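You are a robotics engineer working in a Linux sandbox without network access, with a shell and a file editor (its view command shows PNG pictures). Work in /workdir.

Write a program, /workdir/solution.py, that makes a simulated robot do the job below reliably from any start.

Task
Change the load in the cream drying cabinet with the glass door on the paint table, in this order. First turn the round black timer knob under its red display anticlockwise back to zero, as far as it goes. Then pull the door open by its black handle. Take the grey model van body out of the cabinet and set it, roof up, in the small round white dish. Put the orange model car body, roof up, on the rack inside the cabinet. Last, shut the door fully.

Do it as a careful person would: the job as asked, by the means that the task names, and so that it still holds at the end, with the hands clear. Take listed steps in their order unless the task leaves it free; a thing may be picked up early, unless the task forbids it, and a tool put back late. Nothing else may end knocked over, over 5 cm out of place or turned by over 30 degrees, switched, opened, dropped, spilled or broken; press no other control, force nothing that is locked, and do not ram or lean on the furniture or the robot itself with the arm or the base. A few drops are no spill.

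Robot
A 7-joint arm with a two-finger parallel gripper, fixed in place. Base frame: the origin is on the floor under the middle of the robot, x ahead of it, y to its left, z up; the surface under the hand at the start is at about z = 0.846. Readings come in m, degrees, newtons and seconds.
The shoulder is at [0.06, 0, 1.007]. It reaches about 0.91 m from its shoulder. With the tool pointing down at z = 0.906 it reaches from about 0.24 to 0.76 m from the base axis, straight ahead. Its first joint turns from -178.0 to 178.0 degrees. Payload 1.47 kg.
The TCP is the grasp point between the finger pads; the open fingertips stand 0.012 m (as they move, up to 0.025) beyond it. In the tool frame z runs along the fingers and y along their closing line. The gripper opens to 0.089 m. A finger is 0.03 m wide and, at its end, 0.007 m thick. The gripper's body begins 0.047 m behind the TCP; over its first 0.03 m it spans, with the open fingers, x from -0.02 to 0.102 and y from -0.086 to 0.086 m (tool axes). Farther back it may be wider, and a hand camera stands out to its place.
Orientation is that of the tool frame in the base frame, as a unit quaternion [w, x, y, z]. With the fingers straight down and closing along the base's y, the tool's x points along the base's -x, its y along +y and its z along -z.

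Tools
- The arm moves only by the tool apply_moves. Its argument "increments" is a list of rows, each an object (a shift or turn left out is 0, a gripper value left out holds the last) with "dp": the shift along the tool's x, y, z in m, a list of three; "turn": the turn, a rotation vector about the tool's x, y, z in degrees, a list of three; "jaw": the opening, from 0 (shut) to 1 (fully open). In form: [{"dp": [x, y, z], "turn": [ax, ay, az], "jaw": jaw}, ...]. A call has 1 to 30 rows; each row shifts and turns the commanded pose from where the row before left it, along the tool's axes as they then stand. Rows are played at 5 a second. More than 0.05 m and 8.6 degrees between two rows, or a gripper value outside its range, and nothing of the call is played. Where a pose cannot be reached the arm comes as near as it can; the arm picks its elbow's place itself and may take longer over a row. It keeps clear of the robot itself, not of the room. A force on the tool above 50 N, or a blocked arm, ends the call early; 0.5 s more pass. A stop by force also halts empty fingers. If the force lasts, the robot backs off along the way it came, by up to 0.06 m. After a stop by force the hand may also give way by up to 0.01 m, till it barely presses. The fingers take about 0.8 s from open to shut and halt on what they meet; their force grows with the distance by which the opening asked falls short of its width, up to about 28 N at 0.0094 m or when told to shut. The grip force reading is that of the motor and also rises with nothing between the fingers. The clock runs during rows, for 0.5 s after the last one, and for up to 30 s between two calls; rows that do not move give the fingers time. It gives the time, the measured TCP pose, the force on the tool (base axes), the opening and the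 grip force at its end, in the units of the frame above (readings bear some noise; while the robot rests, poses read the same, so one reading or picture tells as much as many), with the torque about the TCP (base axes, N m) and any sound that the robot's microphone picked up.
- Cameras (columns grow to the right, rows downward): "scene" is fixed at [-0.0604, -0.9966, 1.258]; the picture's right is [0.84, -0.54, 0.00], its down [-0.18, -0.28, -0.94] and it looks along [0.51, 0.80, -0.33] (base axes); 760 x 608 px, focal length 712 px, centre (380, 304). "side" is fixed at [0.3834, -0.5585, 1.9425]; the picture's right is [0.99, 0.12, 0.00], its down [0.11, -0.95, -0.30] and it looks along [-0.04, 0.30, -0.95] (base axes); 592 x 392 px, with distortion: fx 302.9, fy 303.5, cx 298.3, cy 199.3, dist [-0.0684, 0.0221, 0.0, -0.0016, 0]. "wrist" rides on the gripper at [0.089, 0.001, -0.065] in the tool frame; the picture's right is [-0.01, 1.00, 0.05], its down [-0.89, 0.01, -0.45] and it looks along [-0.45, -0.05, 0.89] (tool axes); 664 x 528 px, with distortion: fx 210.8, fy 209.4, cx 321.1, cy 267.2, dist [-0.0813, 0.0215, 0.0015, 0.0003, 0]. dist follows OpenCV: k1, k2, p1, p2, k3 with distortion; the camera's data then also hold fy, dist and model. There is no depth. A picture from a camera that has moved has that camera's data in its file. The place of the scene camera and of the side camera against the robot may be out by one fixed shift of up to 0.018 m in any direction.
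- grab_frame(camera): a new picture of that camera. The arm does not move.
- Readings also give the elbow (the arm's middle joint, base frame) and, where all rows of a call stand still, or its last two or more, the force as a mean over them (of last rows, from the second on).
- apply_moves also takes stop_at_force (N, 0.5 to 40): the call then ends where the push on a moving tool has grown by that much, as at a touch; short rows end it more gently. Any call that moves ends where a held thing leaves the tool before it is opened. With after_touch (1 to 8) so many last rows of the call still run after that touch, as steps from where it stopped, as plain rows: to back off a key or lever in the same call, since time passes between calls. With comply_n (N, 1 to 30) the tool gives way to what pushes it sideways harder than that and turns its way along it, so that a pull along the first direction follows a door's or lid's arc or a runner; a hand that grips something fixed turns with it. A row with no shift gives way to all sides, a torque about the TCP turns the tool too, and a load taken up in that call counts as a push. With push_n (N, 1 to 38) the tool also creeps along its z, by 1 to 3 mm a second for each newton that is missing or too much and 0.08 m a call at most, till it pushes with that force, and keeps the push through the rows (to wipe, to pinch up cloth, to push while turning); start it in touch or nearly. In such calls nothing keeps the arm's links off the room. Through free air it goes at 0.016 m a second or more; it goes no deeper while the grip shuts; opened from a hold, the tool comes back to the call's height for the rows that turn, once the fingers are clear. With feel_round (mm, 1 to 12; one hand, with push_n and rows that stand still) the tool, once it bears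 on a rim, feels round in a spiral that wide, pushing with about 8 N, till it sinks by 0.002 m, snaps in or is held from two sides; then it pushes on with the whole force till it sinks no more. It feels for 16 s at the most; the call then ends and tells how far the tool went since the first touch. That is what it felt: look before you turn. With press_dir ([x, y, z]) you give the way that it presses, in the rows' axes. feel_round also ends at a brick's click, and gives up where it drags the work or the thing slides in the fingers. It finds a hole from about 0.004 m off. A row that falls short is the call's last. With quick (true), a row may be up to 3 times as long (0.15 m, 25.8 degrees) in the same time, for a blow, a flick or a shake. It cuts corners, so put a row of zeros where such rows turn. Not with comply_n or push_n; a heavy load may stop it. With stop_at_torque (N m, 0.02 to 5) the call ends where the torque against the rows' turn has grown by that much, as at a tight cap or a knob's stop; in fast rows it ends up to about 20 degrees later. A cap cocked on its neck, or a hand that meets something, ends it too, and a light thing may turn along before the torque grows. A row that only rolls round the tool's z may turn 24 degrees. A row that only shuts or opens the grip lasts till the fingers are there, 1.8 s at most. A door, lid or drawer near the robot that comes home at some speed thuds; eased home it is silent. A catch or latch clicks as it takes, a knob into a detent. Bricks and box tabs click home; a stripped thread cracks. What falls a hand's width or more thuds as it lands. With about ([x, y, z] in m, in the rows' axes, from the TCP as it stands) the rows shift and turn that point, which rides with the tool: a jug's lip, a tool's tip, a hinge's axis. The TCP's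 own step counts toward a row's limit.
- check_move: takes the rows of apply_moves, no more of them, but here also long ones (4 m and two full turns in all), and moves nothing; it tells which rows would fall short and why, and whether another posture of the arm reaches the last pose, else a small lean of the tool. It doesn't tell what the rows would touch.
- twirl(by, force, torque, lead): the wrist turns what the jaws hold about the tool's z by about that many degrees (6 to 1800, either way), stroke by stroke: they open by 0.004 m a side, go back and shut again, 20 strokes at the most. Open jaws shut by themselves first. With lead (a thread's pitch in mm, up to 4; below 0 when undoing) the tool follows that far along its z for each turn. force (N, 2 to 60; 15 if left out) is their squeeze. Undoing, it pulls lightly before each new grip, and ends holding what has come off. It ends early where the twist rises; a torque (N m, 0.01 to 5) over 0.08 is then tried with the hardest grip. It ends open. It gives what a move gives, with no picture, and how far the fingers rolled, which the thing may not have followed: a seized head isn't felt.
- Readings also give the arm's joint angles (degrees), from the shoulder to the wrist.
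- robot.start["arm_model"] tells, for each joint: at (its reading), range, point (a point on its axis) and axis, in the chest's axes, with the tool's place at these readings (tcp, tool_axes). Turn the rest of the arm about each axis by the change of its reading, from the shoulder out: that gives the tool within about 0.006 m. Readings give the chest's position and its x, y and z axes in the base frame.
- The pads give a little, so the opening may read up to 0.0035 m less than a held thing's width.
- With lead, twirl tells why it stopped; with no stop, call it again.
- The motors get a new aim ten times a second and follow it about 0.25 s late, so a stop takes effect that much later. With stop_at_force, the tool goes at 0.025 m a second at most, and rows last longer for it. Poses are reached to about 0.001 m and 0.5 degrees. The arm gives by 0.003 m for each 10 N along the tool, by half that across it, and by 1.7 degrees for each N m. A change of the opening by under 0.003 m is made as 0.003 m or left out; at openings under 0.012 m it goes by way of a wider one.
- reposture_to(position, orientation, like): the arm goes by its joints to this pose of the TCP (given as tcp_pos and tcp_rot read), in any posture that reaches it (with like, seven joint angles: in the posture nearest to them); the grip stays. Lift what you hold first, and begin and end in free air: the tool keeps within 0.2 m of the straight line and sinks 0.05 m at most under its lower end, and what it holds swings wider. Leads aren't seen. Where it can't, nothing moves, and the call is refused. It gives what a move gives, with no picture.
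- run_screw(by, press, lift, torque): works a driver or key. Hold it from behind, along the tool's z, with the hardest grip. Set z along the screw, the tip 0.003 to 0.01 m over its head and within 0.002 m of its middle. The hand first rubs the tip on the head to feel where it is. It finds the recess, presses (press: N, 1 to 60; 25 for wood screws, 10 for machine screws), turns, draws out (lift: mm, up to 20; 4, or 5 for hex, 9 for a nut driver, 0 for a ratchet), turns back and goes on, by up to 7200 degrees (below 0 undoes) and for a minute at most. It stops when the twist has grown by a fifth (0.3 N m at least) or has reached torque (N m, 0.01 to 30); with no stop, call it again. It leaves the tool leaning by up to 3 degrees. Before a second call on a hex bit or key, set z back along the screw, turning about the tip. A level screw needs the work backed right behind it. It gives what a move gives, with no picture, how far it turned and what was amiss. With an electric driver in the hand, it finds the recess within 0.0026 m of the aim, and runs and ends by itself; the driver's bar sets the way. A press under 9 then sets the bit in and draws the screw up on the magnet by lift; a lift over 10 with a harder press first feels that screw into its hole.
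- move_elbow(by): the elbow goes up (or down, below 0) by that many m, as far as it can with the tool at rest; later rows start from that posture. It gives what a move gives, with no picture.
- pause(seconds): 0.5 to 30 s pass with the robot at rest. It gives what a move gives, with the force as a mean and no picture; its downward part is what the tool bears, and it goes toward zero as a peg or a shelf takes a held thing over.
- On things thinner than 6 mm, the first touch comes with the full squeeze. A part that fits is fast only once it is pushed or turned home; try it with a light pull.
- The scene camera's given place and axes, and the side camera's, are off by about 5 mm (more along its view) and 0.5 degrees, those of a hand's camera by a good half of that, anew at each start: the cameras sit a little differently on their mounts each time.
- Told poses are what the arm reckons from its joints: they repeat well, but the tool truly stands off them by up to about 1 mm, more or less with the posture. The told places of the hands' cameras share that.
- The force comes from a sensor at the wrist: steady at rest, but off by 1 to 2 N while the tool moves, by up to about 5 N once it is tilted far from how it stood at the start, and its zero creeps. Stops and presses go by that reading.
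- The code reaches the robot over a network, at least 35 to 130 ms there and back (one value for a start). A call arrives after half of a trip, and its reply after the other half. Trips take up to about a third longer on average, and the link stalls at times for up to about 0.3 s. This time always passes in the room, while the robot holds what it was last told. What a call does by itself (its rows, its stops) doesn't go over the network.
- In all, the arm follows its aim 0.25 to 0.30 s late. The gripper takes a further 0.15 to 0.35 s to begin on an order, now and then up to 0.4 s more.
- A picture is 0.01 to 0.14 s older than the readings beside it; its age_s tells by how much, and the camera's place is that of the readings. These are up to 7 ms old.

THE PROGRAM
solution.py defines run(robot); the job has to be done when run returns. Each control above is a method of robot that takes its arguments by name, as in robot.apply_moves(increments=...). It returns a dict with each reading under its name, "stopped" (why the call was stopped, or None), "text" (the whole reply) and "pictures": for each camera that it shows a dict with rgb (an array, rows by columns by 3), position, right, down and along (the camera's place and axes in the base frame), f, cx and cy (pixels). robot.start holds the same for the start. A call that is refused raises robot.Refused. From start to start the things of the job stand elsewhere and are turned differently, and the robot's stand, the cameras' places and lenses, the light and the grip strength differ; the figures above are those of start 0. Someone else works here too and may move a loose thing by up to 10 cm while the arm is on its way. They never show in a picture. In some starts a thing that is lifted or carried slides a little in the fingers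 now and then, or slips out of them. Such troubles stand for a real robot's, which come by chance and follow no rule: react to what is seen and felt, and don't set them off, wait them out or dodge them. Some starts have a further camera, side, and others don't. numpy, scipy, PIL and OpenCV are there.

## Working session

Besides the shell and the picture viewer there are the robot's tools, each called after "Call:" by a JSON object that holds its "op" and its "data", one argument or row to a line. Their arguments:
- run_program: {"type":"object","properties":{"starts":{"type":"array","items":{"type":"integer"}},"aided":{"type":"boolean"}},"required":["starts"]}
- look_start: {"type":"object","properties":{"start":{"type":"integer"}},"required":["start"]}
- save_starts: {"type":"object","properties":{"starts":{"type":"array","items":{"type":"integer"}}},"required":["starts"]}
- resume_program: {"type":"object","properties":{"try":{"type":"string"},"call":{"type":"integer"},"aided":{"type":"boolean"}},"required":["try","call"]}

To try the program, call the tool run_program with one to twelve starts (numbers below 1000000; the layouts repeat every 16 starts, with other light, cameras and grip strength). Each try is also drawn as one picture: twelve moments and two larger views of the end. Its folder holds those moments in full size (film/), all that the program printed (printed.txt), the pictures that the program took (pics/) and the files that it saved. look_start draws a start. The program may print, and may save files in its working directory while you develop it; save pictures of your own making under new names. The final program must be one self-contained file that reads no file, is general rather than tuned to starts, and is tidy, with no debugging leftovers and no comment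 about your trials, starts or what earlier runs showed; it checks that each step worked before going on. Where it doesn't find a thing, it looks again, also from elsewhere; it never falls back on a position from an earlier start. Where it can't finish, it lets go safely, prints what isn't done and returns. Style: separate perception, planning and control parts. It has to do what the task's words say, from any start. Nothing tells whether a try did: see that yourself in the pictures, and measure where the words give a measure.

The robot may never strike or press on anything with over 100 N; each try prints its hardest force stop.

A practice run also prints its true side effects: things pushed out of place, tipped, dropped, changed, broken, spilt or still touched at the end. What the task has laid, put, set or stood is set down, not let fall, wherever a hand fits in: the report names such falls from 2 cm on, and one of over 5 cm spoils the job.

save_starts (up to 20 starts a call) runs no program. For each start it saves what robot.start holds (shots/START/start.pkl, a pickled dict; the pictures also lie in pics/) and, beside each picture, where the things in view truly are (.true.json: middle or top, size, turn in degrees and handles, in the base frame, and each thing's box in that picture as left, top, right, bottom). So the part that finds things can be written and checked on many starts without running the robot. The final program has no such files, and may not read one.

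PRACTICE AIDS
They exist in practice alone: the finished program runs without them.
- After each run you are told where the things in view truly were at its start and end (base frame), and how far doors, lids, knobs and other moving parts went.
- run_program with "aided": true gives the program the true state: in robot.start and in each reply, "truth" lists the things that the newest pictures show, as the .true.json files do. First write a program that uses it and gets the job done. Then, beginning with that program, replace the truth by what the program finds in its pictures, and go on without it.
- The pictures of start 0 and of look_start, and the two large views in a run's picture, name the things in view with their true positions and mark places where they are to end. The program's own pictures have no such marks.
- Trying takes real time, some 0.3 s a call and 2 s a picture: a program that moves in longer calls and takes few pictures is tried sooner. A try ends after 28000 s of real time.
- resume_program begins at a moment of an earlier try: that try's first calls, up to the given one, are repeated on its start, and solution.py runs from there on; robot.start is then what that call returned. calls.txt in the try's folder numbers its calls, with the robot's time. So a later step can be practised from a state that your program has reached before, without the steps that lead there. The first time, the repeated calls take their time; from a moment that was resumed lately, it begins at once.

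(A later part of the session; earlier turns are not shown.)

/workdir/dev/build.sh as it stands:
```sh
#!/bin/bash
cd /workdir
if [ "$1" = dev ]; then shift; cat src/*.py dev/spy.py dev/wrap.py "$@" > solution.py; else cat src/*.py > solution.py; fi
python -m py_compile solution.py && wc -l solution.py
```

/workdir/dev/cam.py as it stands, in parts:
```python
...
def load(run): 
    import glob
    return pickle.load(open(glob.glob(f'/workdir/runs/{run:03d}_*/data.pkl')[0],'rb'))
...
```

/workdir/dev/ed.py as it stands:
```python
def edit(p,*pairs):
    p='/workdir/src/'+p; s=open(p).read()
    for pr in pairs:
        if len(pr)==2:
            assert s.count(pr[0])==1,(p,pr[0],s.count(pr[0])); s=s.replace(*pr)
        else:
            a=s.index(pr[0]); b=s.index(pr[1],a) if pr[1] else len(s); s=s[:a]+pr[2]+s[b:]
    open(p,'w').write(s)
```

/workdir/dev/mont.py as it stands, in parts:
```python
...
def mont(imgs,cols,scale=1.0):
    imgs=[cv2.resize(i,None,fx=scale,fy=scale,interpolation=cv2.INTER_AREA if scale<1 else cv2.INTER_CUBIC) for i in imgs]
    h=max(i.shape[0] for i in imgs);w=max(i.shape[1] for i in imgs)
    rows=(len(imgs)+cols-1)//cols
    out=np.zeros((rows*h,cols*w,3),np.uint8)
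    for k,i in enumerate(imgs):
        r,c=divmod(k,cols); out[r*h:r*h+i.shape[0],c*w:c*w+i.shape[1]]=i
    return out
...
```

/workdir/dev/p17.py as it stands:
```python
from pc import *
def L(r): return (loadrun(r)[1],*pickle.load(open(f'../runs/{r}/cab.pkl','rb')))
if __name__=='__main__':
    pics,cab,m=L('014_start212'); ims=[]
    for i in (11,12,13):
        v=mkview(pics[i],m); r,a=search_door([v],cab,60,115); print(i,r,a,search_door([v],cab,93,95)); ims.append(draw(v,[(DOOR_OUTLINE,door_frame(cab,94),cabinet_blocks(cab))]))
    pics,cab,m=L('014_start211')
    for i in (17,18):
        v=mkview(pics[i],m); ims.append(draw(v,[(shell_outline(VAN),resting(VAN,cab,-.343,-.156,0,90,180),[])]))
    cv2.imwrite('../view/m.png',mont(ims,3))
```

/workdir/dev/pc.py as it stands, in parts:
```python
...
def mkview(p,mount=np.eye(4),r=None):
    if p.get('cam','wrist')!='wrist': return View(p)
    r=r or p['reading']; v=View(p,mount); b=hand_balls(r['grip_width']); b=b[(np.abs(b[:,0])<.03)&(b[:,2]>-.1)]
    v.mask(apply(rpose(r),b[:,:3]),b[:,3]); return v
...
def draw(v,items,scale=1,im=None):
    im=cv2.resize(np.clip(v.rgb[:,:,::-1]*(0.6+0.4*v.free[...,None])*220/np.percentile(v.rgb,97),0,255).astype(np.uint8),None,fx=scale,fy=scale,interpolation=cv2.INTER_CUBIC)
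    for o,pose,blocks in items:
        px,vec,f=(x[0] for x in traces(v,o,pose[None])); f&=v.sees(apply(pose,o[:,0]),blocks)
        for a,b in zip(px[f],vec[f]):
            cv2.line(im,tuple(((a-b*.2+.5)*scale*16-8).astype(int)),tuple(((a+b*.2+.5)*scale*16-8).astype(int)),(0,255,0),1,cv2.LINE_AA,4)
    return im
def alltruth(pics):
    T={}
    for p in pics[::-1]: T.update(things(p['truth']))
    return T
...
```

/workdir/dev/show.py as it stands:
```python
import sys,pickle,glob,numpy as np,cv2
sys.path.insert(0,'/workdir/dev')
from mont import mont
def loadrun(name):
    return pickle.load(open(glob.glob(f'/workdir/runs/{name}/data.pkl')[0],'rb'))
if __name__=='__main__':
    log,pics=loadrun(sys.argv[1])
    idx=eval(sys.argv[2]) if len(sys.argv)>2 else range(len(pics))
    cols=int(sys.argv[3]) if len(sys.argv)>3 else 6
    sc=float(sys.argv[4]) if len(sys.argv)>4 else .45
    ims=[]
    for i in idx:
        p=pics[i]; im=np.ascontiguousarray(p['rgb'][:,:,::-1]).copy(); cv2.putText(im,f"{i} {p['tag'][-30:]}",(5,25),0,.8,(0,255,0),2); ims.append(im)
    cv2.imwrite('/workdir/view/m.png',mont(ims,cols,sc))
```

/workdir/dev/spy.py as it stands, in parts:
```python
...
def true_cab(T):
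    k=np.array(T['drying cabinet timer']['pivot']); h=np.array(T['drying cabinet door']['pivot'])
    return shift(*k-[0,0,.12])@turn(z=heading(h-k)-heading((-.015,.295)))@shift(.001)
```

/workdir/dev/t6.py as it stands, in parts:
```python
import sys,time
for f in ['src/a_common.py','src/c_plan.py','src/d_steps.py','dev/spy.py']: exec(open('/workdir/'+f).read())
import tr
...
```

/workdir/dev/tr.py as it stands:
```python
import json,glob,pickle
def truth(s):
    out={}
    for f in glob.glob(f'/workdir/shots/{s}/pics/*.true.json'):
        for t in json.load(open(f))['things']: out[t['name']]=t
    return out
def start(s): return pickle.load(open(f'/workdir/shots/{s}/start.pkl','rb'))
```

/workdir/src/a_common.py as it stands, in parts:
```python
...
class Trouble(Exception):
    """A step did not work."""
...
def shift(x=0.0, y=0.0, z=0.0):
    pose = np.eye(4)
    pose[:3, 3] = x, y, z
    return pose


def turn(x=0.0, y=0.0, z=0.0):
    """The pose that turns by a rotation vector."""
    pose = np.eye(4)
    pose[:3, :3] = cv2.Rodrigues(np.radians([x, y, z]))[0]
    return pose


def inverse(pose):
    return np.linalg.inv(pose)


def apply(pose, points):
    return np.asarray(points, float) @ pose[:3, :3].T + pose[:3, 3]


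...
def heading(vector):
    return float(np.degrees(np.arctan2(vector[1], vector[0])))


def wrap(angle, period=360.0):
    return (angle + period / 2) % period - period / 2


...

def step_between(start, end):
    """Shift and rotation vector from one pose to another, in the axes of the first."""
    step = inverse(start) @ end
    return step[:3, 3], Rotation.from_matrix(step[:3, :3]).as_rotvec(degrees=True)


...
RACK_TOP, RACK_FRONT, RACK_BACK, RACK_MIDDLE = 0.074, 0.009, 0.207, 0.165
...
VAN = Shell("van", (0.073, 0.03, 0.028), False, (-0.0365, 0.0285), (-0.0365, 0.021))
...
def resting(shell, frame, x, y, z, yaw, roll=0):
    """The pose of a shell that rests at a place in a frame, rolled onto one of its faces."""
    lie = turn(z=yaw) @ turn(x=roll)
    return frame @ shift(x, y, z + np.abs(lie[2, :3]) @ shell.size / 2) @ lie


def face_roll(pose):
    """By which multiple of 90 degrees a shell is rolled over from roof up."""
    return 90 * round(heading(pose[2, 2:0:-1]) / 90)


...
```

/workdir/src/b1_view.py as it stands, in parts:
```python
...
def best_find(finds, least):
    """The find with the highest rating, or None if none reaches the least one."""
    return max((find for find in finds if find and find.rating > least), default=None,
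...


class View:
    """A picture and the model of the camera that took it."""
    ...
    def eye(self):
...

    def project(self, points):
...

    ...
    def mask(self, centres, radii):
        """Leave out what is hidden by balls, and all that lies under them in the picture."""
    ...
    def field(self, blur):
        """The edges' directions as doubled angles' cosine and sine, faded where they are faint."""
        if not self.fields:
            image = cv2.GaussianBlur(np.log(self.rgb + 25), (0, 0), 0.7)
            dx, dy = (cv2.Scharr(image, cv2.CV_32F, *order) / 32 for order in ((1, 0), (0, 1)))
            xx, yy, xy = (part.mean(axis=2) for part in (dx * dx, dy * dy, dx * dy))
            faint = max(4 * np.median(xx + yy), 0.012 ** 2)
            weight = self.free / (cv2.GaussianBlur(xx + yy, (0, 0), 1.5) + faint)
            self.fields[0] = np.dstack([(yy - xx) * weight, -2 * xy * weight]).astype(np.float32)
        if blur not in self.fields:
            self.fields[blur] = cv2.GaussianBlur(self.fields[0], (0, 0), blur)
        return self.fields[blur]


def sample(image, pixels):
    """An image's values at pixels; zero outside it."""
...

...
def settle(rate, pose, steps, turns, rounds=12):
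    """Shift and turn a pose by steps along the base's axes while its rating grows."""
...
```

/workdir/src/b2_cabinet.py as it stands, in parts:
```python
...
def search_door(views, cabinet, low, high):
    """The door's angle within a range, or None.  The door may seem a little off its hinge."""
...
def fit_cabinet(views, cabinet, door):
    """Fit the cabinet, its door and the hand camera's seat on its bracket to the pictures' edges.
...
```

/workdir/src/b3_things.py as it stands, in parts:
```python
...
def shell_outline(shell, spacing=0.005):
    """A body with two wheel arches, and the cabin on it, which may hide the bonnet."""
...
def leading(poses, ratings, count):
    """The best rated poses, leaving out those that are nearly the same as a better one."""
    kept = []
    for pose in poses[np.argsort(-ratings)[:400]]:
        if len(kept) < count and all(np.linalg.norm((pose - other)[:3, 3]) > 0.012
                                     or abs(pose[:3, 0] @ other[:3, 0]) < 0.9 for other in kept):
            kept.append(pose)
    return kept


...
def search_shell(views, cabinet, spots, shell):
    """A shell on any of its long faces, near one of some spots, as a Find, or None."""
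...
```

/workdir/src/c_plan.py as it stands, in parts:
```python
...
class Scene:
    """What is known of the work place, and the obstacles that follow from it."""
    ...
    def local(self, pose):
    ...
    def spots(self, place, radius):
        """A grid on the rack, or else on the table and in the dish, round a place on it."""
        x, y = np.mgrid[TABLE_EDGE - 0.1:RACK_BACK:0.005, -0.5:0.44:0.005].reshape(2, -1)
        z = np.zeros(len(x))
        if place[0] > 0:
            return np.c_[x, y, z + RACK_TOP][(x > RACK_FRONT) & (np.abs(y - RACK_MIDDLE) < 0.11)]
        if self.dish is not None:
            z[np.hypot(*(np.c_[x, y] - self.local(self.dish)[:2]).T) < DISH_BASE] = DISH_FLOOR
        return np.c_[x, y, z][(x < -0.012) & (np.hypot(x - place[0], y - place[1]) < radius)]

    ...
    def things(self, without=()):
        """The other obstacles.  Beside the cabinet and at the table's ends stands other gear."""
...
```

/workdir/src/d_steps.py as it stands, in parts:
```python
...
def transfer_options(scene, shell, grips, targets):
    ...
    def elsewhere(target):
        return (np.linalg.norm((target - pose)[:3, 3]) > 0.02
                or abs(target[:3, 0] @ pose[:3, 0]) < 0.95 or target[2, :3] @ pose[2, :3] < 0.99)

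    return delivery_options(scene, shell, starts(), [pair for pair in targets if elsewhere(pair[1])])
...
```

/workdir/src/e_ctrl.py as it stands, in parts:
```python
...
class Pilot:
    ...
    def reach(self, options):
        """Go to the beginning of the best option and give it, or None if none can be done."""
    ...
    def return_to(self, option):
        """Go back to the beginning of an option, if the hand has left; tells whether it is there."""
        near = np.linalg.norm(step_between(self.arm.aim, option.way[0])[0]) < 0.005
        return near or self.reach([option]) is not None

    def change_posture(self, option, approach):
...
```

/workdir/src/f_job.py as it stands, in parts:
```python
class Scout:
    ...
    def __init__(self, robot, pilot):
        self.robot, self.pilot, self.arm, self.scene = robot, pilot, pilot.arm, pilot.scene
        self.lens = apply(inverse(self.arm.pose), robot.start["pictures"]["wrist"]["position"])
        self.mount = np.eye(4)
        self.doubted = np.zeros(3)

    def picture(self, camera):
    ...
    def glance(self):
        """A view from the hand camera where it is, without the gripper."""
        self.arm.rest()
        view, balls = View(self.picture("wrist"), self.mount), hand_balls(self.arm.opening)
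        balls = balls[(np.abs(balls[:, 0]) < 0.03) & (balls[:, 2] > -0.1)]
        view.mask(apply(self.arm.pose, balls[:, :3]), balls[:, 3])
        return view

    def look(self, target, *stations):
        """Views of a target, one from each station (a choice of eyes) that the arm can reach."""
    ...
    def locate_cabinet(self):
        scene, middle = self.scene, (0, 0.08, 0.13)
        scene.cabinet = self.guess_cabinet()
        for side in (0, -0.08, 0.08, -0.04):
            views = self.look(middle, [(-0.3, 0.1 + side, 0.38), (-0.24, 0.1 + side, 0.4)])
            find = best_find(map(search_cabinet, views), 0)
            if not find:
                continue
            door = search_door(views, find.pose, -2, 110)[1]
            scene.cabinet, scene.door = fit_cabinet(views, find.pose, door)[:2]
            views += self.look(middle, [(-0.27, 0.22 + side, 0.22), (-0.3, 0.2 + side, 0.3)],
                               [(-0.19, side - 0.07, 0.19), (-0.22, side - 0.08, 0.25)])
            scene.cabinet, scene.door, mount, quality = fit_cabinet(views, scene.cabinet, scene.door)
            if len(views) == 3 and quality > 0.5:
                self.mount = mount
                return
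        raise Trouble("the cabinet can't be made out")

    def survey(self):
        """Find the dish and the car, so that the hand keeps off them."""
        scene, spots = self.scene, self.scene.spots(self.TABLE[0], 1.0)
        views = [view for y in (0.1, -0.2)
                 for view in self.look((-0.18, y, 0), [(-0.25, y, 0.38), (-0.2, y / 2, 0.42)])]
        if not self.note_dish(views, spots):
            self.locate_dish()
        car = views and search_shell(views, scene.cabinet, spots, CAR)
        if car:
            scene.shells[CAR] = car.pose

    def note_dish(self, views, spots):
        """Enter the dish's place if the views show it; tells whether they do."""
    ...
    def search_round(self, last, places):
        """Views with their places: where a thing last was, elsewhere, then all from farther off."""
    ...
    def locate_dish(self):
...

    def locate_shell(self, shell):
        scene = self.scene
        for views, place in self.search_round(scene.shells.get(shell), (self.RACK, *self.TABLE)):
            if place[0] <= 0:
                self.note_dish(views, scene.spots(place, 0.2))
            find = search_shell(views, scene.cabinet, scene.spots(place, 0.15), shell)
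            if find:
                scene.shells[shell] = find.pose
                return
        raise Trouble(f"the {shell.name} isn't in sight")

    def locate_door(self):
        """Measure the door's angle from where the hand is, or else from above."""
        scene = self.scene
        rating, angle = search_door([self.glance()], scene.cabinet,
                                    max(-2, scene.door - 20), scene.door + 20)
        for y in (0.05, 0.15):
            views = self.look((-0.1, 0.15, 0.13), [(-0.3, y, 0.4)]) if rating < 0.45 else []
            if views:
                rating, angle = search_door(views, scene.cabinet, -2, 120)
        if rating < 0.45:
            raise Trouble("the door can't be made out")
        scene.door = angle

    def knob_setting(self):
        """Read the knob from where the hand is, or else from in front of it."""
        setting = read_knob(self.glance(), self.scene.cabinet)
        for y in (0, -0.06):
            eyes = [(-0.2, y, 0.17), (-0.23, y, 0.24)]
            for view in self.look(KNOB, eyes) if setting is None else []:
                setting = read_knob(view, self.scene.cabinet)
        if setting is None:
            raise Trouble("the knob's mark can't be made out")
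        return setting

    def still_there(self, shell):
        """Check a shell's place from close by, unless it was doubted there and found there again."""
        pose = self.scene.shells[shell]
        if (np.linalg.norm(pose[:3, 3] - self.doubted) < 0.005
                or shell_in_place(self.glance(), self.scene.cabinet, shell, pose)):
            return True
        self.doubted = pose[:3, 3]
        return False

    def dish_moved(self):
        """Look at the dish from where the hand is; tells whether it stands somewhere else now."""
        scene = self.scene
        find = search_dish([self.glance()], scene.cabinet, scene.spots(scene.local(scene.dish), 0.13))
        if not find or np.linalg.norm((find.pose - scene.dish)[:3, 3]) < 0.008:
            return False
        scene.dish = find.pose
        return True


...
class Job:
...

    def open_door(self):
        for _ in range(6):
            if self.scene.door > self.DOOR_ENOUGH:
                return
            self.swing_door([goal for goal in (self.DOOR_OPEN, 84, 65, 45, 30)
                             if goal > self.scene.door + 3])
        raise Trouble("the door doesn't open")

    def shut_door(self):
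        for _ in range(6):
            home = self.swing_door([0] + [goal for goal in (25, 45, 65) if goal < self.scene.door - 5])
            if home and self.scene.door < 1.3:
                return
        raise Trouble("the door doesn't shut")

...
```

```bash
cd /workdir/dev && export OMP_NUM_THREADS=1 && python - <<'E'
from ed import edit
edit('f_job.py',
('''        self.mount = np.eye(4)
''','''        self.mount = np.eye(4)
        self.views = []
'''),
('''        view.mask(apply(self.arm.pose, balls[:, :3]), balls[:, 3])
''','''        view.mask(apply(self.arm.pose, balls[:, :3]), balls[:, 3])
        self.views.append(view)
'''),
('''            door = search_door(views, find.pose, -2, 110)[1]
''','''            door = search_door(views, find.pose, -2, 110) or 0.0
'''),
('''            scene.cabinet, scene.door, mount, quality = fit_cabinet(views, scene.cabinet, scene.door)
''','''    def survey''','''            if len(views) == 3 and self.refit():
                return
        raise Trouble("the cabinet can't be made out")

    def refit(self):
        """Before the door is moved: fit the cabinet to all views so far; tells whether they agree."""
        scene = self.scene
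        *fitted, quality = fit_cabinet(self.views[-12:], scene.cabinet, scene.door)
        if quality > 0.5:
            scene.cabinet, scene.door, self.mount = fitted
        return quality > 0.5

'''),
('''        if not self.note_dish(views, spots):
            self.locate_dish()
''','''        self.refit()
        if not self.note_dish(views, spots):
            self.locate_dish()
'''),
('    def locate_door','    def knob_setting','''    def locate_door(self):
        """Measure the door's angle from where the hand is, or else from above."""
        scene = self.scene
        angle = search_door([self.glance()], scene.cabinet, max(-2, scene.door - 30), scene.door + 30)
        for y in (0.05, 0.15, 0.3):
            for view in self.look((-0.1, 0.2, 0.13), [(-0.3, y, 0.4)]) if angle is None else []:
                angle = search_door([view], scene.cabinet, -2, 120)
        if angle is None:
            raise Trouble("the door can't be made out")
        scene.door = angle

'''),
('''    def open_door(self):
''','''    def open_door(self):
        self.scout.refit()
'''),
('self.scene.door < 1.3','self.scene.door < 2'))
E
cat p4.py; echo; cat p6.py
```

```text
from pc import *
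import itertools
MT=pickle.load(open('mounts.pkl','rb')); NAMES={'van':'primed van body shell','car':'wagon body shell','dish':'decal dish'}
cases=[]
for r in RUNS:
    log,pics=loadrun(r); cab,m=MT[r]; cab=cab@shift(.0016)
    for tag,g in itertools.groupby(enumerate(pics),key=lambda a:a[1]['tag']):
        g=list(g); T=alltruth([p for i,p in g]); kind='dish' if 'locate_dish' in tag else ('van' if 'van' in tag else 'car') if 'locate_shell' in tag else None
        if kind and NAMES[kind] in T: cases.append(dict(run=r,idx=[i for i,p in g],kind=kind,cab=cab,mount=m,t=T[NAMES[kind]],dish=alltruth(pics)['decal dish'],pics=[{k:v for k,v in p.items() if k!='truth'} for i,p in g]))
pickle.dump(cases,open('cases.pkl','wb')); print(len(cases))

from pc import *
cases=pickle.load(open('cases.pkl','rb')); rng=np.random.default_rng(0); R={}
_bf=best_find
def best_find(f,l):
    global F; F=list(f); return _bf(F,l)
for c in cases:
    if c['kind']=='dish': continue
    V=[mkview(p,c['mount']) for p in c['pics']]; cab=c['cab']; t=c['t']; pose=shift(*t['centre'])@turn(z=t['yaw'])@turn(x=t['tilt']); loc=apply(inverse(cab),t['centre'])
    sc=Scene(); sc.cabinet=cab; sc.dish=shift(*c['dish']['centre'][:2],cab[2,3]); t0=time.time()
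    f=search_shell(V,cab,sc.spots(loc,.15),VAN if c['kind']=='van' else CAR)
    wf=max([g.rating for g in F if abs(g.pose[2,2]-pose[2,2])>.5],default=0); wp=max([g.rating for g in F if np.linalg.norm((g.pose-pose)[:2,3])>.008],default=0)
    e=np.linalg.norm((f.pose-pose)[:2,3])*1e3; a=np.linalg.norm(step_between(f.pose,pose)[1])
    R.setdefault(c['kind']+('_rack' if loc[0]>0 else ''),[]).append((f.rating,f.rating-wf,f.rating-wp,e,a,time.time()-t0))
    if e>3 or a>4 or t['tilt']: print(c['run'],c['idx'],c['kind'],t['tilt'],np.round([f.rating,wf,wp,e,a],2))
for k,v in R.items(): v=np.array(v); print(k,len(v),'min',v.min(0).round(2),'med',np.median(v,0).round(2),'max',v.max(0).round(2))
```

```bash
cd /workdir/dev && export OMP_NUM_THREADS=1 && python - <<'E'
from p17 import *
pics,cab,m=L('014_start211'); ims=[]
for i in (17,18):
    v=mkview(pics[i],m); ims.append(draw(v,[(shell_outline(VAN),resting(VAN,cab,-.343,-.156,0,90,180),[])],1.5))
cv2.imwrite('../view/m.png',mont(ims,2))
E
grep -n -B2 -A6 "0.343" ../runs/014_start211/out.log | cut -c1-160
```

```text
23-set_down p16 True
24-   rating 0.75 2
25:locate_shell p18 van [-0.343 -0.156  0.014] yaw 90 roll 180 up -1.00 ERR [-66.8  96.   -3.1] 130 tilt 0
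26-PICK #92 van pitch 30 w 0.073 cost 0.00 to [-0.15   0.05   0.015]
27-still_there p19 False  [-66.8  96.   -3.1] 130 tilt 0
28-pick p19 False
29-   rating 0.67 2
30-locate_shell p21 van [-0.276 -0.252  0.018] yaw -39 roll 0 up 1.00 ERR [ 0.4 -0.2  0.9] 1 tilt 0
31-   rating 1.04 2
```

View /workdir/view/m.png

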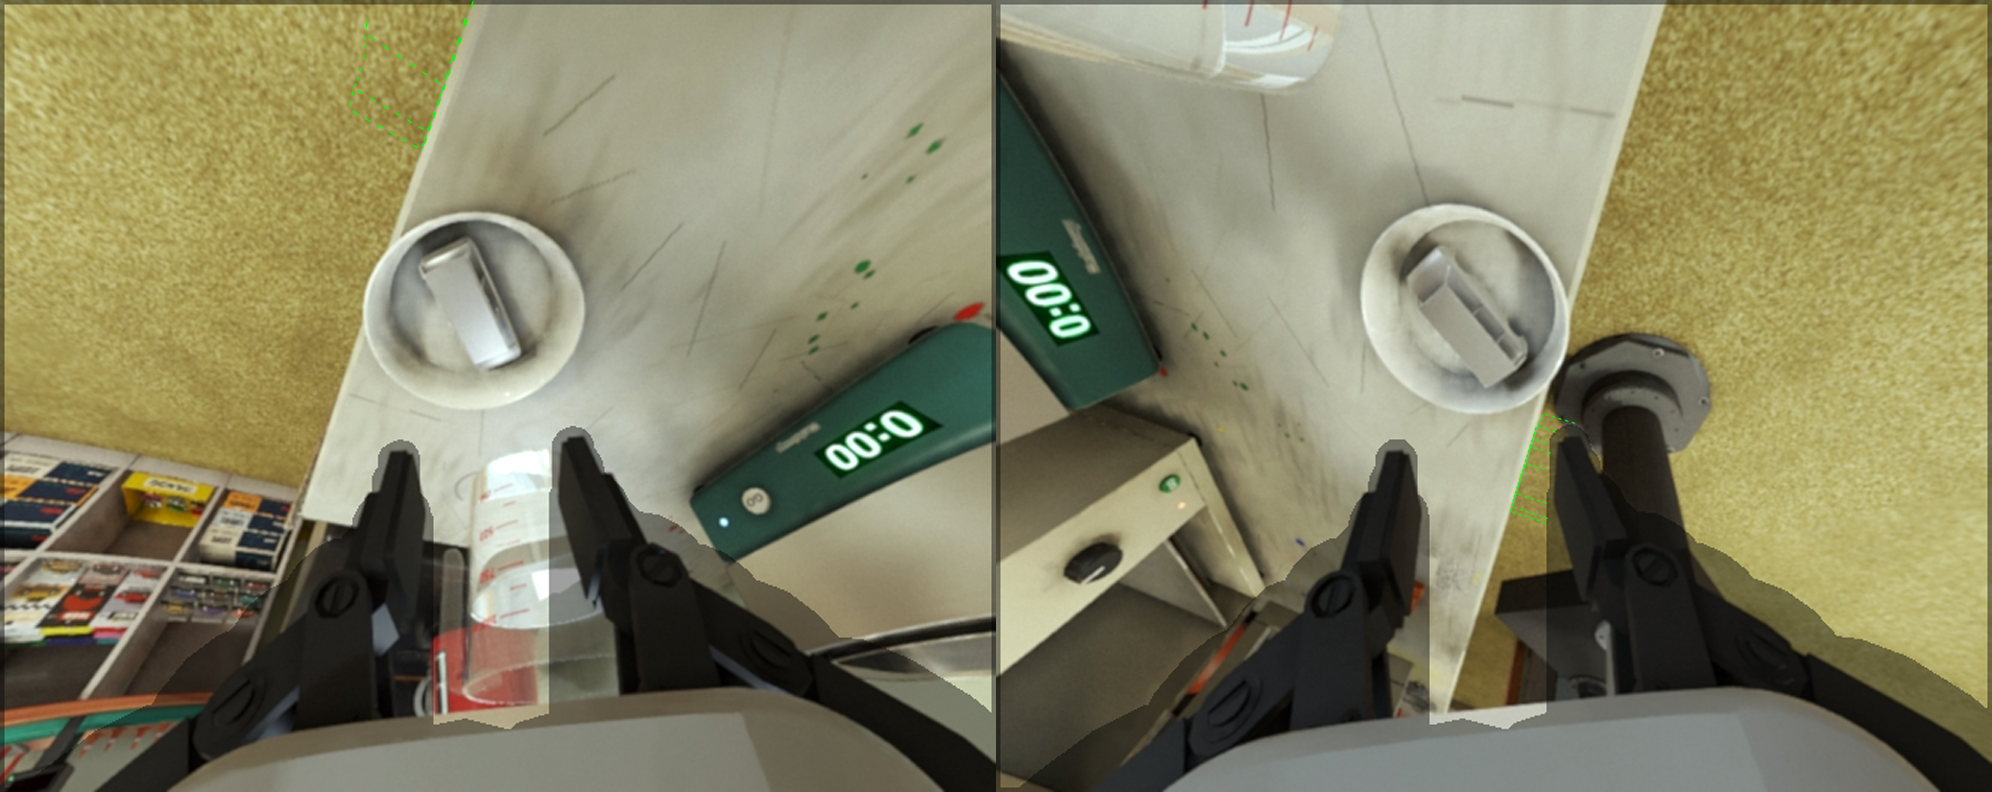

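```bash
cd /workdir/dev && export OMP_NUM_THREADS=1 && python - <<'E'
from pc import *
for s in range(20):
    T=tr.truth(s)
    if s==0: print([ (k) for k in T])
    tc=true_cab(T); t=[v for k,v in T.items() if 'paint table' in k or k=='table']
    print(s,[(apply(inverse(tc),x['centre']).round(3).tolist(),x['size'],round(wrap(x['yaw']-heading(tc[:,0]),90))) for x in t if 'size' in x])
E
cat > p22.py <<'E'
from p17 import *
import itertools,re
NAMES={'van':'primed van body shell','car':'wagon body shell','dish':'decal dish'}
cases=[c for c in pickle.load(open('cases.pkl','rb')) if c['kind']!='dish']
for d in sorted(glob.glob('../runs/01[34]_*')):
    r=d.split('/')[-1]; pics,cab,m=L(r); door=things(pics[3]['truth'])['drying cabinet door']['now']
    w=[i for i,p in enumerate(pics) if p['cam']=='wrist']
    cab,_,m,q=fit_cabinet([mkview(pics[i]) for i in w[:8]],cab,door); n=0
    for l in open(d+'/out.log'):
        if l.startswith('locate_shell'):
            x=l.split(); i=int(x[1][1:]); g=[pics[i-1],pics[i]]; T=alltruth(g); n+=1
            if r.endswith('108') and n>2: break
            cases.append(dict(run=r,idx=[i-1,i],kind=x[2],cab=cab,mount=m,t=T[NAMES[x[2]]],dish=alltruth(pics)['decal dish'],pics=[{k:v for k,v in p.items() if k!='truth'} for p in g]))
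pickle.dump(cases,open('cases2.pkl','wb')); print(len(cases))
E
python p22.py
```

```text
['drying cabinet timer', 'drying cabinet door', 'primed van body shell', 'decal dish', 'wagon body shell', 'drying cabinet rack', 'bare race car body shell', 'tank relief valve', 'compressor switch', 'bare coupe body shell', 'airbrush trigger', 'compressor']
0 []
1 []
2 []
3 []
4 []
5 []
6 []
7 []
8 []
9 []
10 []
11 []
12 []
13 []
14 []
15 []
16 []
17 []
18 []
19 []
112
```

```bash
cd /workdir/dev && export OMP_NUM_THREADS=1 && python - <<'E'
from pc import *
ims=[]
for s in range(16):
    T=tr.truth(s); st=tr.start(s); tc=true_cab(T); v=View(st['pictures']['scene'])
    u,w=np.mgrid[0.05:-0.5:-0.003,0.6:-0.6:-0.003]
    im=sample(v.rgb,v.project(apply(tc,np.dstack([u,w,0*u]))))[:,:,::-1].astype(np.uint8).copy()
    im[int((0.05+.33)/.003),::4]=(0,0,255); ims.append(im)
cv2.imwrite('../view/m.png',mont(ims,4))
E
```

```text
(no output)
```

View /workdir/view/m.png

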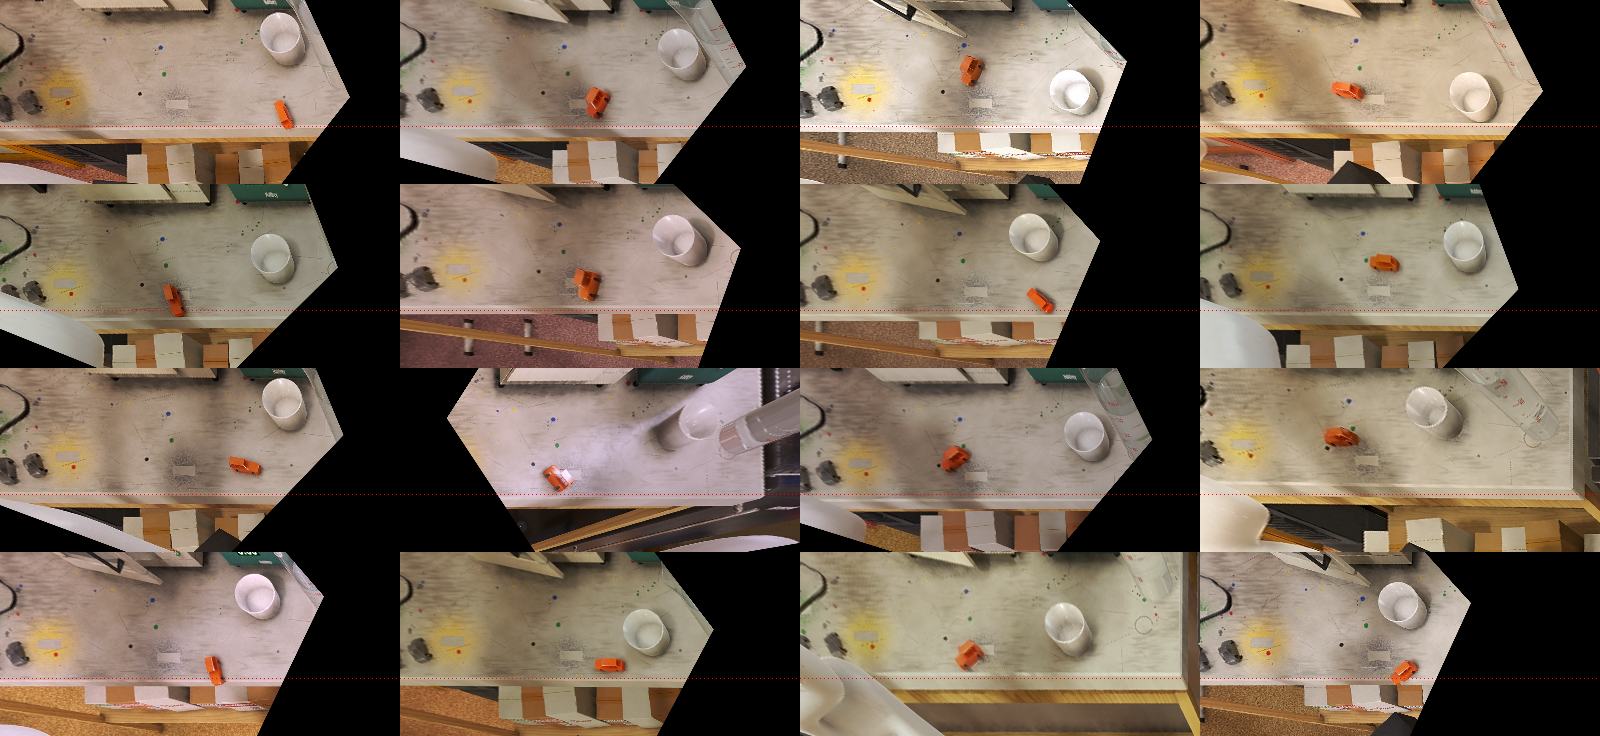

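```bash
cd /workdir/dev && export OMP_NUM_THREADS=1 && python - <<'E'
from ed import edit
edit('c_plan.py',('TABLE_EDGE - 0.1:RACK_BACK','TABLE_EDGE:RACK_BACK'))
E
cat > p23.py <<'E'
from pc import *
import pc
cases=pickle.load(open('cases2.pkl','rb')); out={}
_bf=best_find
def bf(f,l):
    global F; F=list(f); return _bf(F,-9)
pc.best_find=bf
for n,c in enumerate(cases):
    if n%2!=int(sys.argv[1]) or c['kind']!='van': continue
    V=[mkview(p,c['mount']) for p in c['pics']]; cab=c['cab']; t=c['t']; pose=shift(*t['centre'])@turn(z=t['yaw'])@turn(x=t['tilt']); loc=apply(inverse(cab),t['centre'])
    sc=Scene(); sc.cabinet=cab; sc.dish=shift(*c['dish']['centre'][:2],cab[2,3]); sp=sc.spots(loc,.2); d=np.hypot(*(sp[:,:2]-loc[:2]).T)
    f=search_shell(V,cab,sp[d<.015],VAN); near=F
    g=search_shell(V,cab,sp[d>.05],VAN)
    out[n]=(pose,near,[x for x in F if np.linalg.norm((x.pose-pose)[:2,3])>.03])
    print(n,c['run'],loc.round(2),round(f.rating,2),round(g.rating,2),sc.local(g.pose).round(2),face_roll(g.pose),flush=True)
pickle.dump(out,open(f'cand{sys.argv[1]}.pkl','wb'))
E
(python p23.py 0 > o0.txt & python p23.py 1 > o1.txt; wait); sort -n o0.txt o1.txt | cut -c1-90 | awk 'NR%2==0'
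```

```text
1 006_start0 [-0.1  -0.27  0.02] 0.75 0.43 [-0.12 -0.34  0.01] 0
6 006_start15 [-0.13 -0.03  0.02] 0.93 0.3 [-0.29  0.04  0.01] 0
11 006_start2 [-0.25 -0.23  0.02] 0.88 0.38 [-0.31 -0.23  0.01] 180
16 006_start5 [-0.16 -0.27  0.02] 0.95 0.37 [-0.01 -0.38  0.02] -90
21 007_start100 [-0.18 -0.24  0.02] 0.85 0.42 [-0.2  -0.43  0.01] 0
29 007_start102 [-0.12 -0.13  0.02] 1.03 0.34 [-0.21 -0.12  0.01] 0
35 007_start103 [-0.16 -0.2   0.02] 0.97 0.5 [-0.32 -0.09  0.01] 0
41 007_start104 [-0.09 -0.25  0.02] 1.11 0.43 [-0.11 -0.32  0.01] 0
46 007_start105 [-0.14 -0.24  0.02] 1.08 0.61 [-0.31 -0.13  0.02] 90
51 007_start108 [-0.1  -0.21  0.02] 1.04 0.36 [-0.1  -0.11  0.01] 0
55 007_start109 [0.07 0.07 0.09] 0.92 0.48 [0.01 0.24 0.09] 90
57 007_start110 [-0.23 -0.21  0.02] 1.05 0.32 [-0.3  -0.15  0.01] 0
62 007_start97 [-0.14 -0.26  0.02] 1.03 0.42 [-0.18 -0.45  0.02] 90
67 007_start99 [-0.28 -0.25  0.02] 1.02 0.68 [-0.3  -0.46  0.02] -90
72 013_start108 [0.09 0.15 0.09] 0.65 0.55 [0.22 0.08 0.09] 90
74 013_start109 [-0.12 -0.01  0.01] 0.82 0.46 [-0.19 -0.17  0.02] 0
79 013_start109 [-0.21 -0.18  0.02] 1.1 0.59 [-0.26  0.01  0.01] 0
81 014_start208 [-0.1  -0.27  0.02] 0.86 0.48 [-0.11 -0.45  0.01] 0
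87 014_start209 [0.04 0.13 0.09] 0.94 0.53 [0.22 0.08 0.09] -90
92 014_start209 [-0.14 -0.26  0.02] 1.04 0.51 [-0.26 -0.36  0.02] 90
94 014_start211 [-0.28 -0.25  0.02] 0.81 0.7 [-0.29 -0.39  0.02] -90
99 014_start211 [-0.28 -0.25  0.02] 0.85 0.68 [-0.29 -0.39  0.02] -90
101 014_start214 [-0.12 -0.13  0.02] 1.03 0.35 [-0.21 -0.13  0.01] 0
106 014_start218 [0.04 0.13 0.09] 0.87 0.54 [0.21 0.25 0.09] -90
111 014_start218 [-0.17 -0.29  0.02] 1.05 0.48 [-0.18 -0.44  0.02] -90
```

```bash
cd /workdir/dev && export OMP_NUM_THREADS=1 && cat > p24.py <<'E'
from pc import *
import pc
cases=pickle.load(open('cases2.pkl','rb')); C={**pickle.load(open('cand0.pkl','rb')),**pickle.load(open('cand1.pkl','rb'))}
def setfield(v,pre,norm,pct,mult,floor,sat):
    image = cv2.GaussianBlur(np.log(v.rgb + 25), (0, 0), pre)
    dx, dy = (cv2.Scharr(image, cv2.CV_32F, *order) / 32 for order in ((1, 0), (0, 1)))
    xx, yy, xy = (part.mean(axis=2) for part in (dx * dx, dy * dy, dx * dy))
    faint = max(mult * np.percentile((xx + yy)[v.free>0][::7],pct), floor ** 2)
    weight = v.free / (cv2.GaussianBlur(xx + yy, (0, 0), norm)*(1-sat)+sat*(xx+yy) + faint)
    v.fields={0:np.dstack([(yy - xx) * weight, -2 * xy * weight]).astype(np.float32)}
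VAR=eval(sys.argv[1]); R={k:[] for k in VAR}
for n,(pose,near,false) in sorted(C.items()):
    c=cases[n]; V=[mkview(p,c['mount']) for p in c['pics']]
    tr_=max((f for f in near if abs(f.pose[2,2]-pose[2,2])<.1 and np.linalg.norm((f.pose-pose)[:2,3])<.005),key=lambda f:f.rating)
    wrong=[f for f in near if abs(f.pose[2,2]-pose[2,2])>.5 or np.linalg.norm((f.pose-pose)[:2,3])>.008]
    for k in VAR:
        for v in V: setfield(v,*k)
        rate=partial(shell_rating,V,VAN,(),blur=0)
        s=lambda fs: max([settle(rate,f.pose,(.0005,.0005,0),(0,0,.8),3).rating for f in fs],default=0)
        R[k].append((s([tr_]),s(wrong[:5]),s(false[:8])))
for k,v in R.items():
    v=np.array(v); m=np.median(v[:,0]); v=v/m
    print(k,'med %.2f'%m,'true',np.sort(v[:,0])[:4].round(2),'false',np.sort(v[:,2])[::-1][[0,1,2,5,25]].round(2),'f/t',np.sort(v[:,2]/v[:,0])[::-1][:3].round(2),'w/t',np.sort(v[:,1]/v[:,0])[::-1][[0,1,2,25]].round(2))
E
(python p24.py "[(.7,1.5,50,4,.012,0),(.7,1.5,25,6,.008,0),(.7,1.5,25,3,.004,0),(.7,1.5,25,6,.008,.5)]" > o0.txt & python p24.py "[(.7,1.5,25,3,.004,.5),(.7,1.5,25,6,.008,.9),(.7,2.5,25,6,.008,.5),(.5,1.2,25,6,.008,.3)]" > o1.txt; wait); cat o0.txt o1.txt
```

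```text
(0.7, 1.5, 50, 4, 0.012, 0) med 0.92 true [0.71 0.73 0.78 0.8 ] false [0.75 0.74 0.73 0.61 0.52] f/t [0.87 0.85 0.8 ] w/t [0.83 0.83 0.81 0.71]
(0.7, 1.5, 25, 6, 0.008, 0) med 0.95 true [0.72 0.8  0.8  0.81] false [0.75 0.72 0.72 0.64 0.53] f/t [0.87 0.81 0.74] w/t [0.83 0.83 0.81 0.71]
(0.7, 1.5, 25, 3, 0.004, 0) med 0.96 true [0.72 0.8  0.81 0.82] false [0.74 0.71 0.7  0.65 0.54] f/t [0.87 0.79 0.77] w/t [0.83 0.83 0.82 0.71]
(0.7, 1.5, 25, 6, 0.008, 0.5) med 0.73 true [0.76 0.81 0.81 0.84] false [0.72 0.71 0.69 0.67 0.55] f/t [0.9  0.8  0.78] w/t [0.87 0.84 0.83 0.72]
(0.7, 1.5, 25, 3, 0.004, 0.5) med 0.74 true [0.77 0.8  0.82 0.84] false [0.73 0.71 0.69 0.68 0.55] f/t [0.91 0.81 0.79] w/t [0.87 0.84 0.84 0.72]
(0.7, 1.5, 25, 6, 0.008, 0.9) med 0.65 true [0.8  0.8  0.84 0.85] false [0.76 0.73 0.73 0.69 0.54] f/t [0.91 0.87 0.83] w/t [0.91 0.88 0.86 0.73]
(0.7, 2.5, 25, 6, 0.008, 0.5) med 0.78 true [0.76 0.79 0.81 0.83] false [0.77 0.73 0.7  0.68 0.54] f/t [0.9  0.79 0.79] w/t [0.85 0.82 0.82 0.71]
(0.5, 1.2, 25, 6, 0.008, 0.3) med 0.75 true [0.76 0.79 0.8  0.85] false [0.72 0.7  0.7  0.66 0.53] f/t [0.88 0.76 0.75] w/t [0.84 0.83 0.83 0.72]
```

```bash
cd /workdir/dev && export OMP_NUM_THREADS=1 && python - <<'E'
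from ed import edit
edit('b1_view.py',('faint = max(4 * np.median(xx + yy), 0.012 ** 2)','faint = max(6 * np.percentile((xx + yy)[self.free > 0], 25), 0.008 ** 2)'))
edit('f_job.py',('    def locate_shell','    def locate_door','''    def locate_shell(self, shell):
        """Look for a shell.  A faint match at a new place counts only once no better one shows."""
        scene, last, finds = self.scene, self.scene.shells.get(shell), []
        for views, place in self.search_round(last, (self.RACK, *self.TABLE)):
            if place[0] <= 0:
                self.note_dish(views, scene.spots(place, 0.2))
            finds.append(search_shell(views, scene.cabinet, scene.spots(place, 0.15), shell))
            find = best_find(finds, 0)
            if find and (shell.orange or find.rating > 0.8 - 0.03 * len(finds)
                         or (last is not None and apart(find.pose, last) < 0.015)):
                scene.shells[shell] = find.pose
                return
        raise Trouble(f"the {shell.name} isn't in sight")

'''),
('np.linalg.norm((find.pose - scene.dish)[:3, 3])','apart(find.pose, scene.dish)'),
('''        self.doubted = np.zeros(3)
''','''        self.doubted = np.eye(4)
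'''),
('''        if (np.linalg.norm(pose[:3, 3] - self.doubted) < 0.005
''','''        if (apart(pose, self.doubted) < 0.005
'''),
('self.doubted = pose[:3, 3]','self.doubted = pose'))
edit('a_common.py',('def step_between(','''def apart(pose, other):
    return float(np.linalg.norm((pose - other)[:3, 3]))


def step_between('''))
edit('b3_things.py',('''        if len(kept) < count and all(np.linalg.norm((pose - other)[:3, 3]) > 0.012
                                     or abs(pose[:3, 0] @ other[:3, 0]) < 0.9 for other in kept):
''','''        if len(kept) < count and all(apart(pose, other) > 0.012
                                     or abs(pose[:3, 0] @ other[:3, 0]) < 0.9 for other in kept):
'''))
edit('d_steps.py',('''        return (np.linalg.norm((target - pose)[:3, 3]) > 0.02
                or abs(target[:3, 0] @ pose[:3, 0]) < 0.95 or target[2, :3] @ pose[2, :3] < 0.99)
''','''        return (apart(target, pose) > 0.02 or abs(target[:3, 0] @ pose[:3, 0]) < 0.95
                or target[2, :3] @ pose[2, :3] < 0.99)
'''))
edit('e_ctrl.py',('''        near = np.linalg.norm(step_between(self.arm.aim, option.way[0])[0]) < 0.005
        return near or self.reach([option]) is not None
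''','''        return apart(self.arm.aim, option.way[0]) < 0.005 or self.reach([option]) is not None
'''))
E
cd .. && dev/build.sh dev; cat dev/e5.py; grep -n "PICK\|set_down" runs/014_start21[148]/out.log
```

```text
1928 solution.py
def run(robot):
    R=Spy(robot); st=pickle.load(open('/workdir/runs/007_start109/start.pkl','rb'))
    ch=Chain(st); arm=Arm(R,ch); pilot=Pilot(arm,Planner(ch)); cab=true_cab(things(st['truth'])); sc=Scene(cab); sc.door=92.2
    def show():
        T=things(R.grab_frame(camera='wrist')['truth']); t=T.get('primed van body shell')
        print(sc.local(arm.pose).round(4),(arm.force@cab[:3,:3]).round(1),arm.reading['stopped'] and 'STOP',t and (apply(inverse(cab),t['centre']).round(3).tolist(),round(t['yaw']-heading(cab[:,0])),t['tilt']))
    sc.shells[VAN]=resting(VAN,cab,.08,.069,RACK_TOP,180); d=cab[:3,:3]@(-.02,.046,0)
    o=pilot.reach(sc,drag_options(sc,VAN,d)); arm.set_jaws(0); arm.move(o.way[1:3],speed=.08,stop_at_force=4); arm.rest(); show()
    arm.move([sc.moved(o.way[3],0,-.005)],speed=.006,stop_at_force=3); arm.rest(); show()
    for i in range(5): arm.move([shift(*d/5)@arm.aim],speed=.02); show()
    arm.move(o.way[5:],speed=.06); show(); R.save()
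runs/014_start211/out.log:17:PICK #67 van pitch 41 w 0.03 cost 0.34 to [-0.276 -0.253  0.018]
runs/014_start211/out.log:23:set_down p16 True
runs/014_start211/out.log:26:PICK #92 van pitch 30 w 0.073 cost 0.00 to [-0.15   0.05   0.015]
runs/014_start211/out.log:34:PICK #115 car pitch 47 w 0.029 cost 0.34 to [0.027 0.155 0.084]
runs/014_start211/out.log:39:set_down p25 True
runs/014_start211/out.log:42:PICK #136 car pitch 22 w 0.029 cost 0.00 to [0.09  0.155 0.084]
runs/014_start211/out.log:47:set_down p29 True
runs/014_start214/out.log:17:PICK #77 van pitch 41 w 0.03 cost 0.34 to [-0.121 -0.128  0.018]
runs/014_start214/out.log:23:set_down p16 True
runs/014_start214/out.log:29:PICK #112 car pitch 47 w 0.029 cost 0.34 to [0.027 0.155 0.084]
runs/014_start214/out.log:34:set_down p22 True
runs/014_start214/out.log:37:PICK #136 car pitch 22 w 0.029 cost 0.00 to [0.09  0.155 0.084]
runs/014_start214/out.log:42:set_down p26 True
runs/014_start218/out.log:16:PICK #57 van pitch 41 w 0.03 cost 0.34 to [-0.167 -0.286  0.018]
runs/014_start218/out.log:22:set_down p16 True
runs/014_start218/out.log:28:PICK #91 car pitch 47 w 0.029 cost 0.34 to [0.027 0.155 0.084]
runs/014_start218/out.log:33:set_down p22 True
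runs/014_start218/out.log:36:PICK #114 car pitch 22 w 0.029 cost 0.00 to [0.09  0.155 0.084]
```

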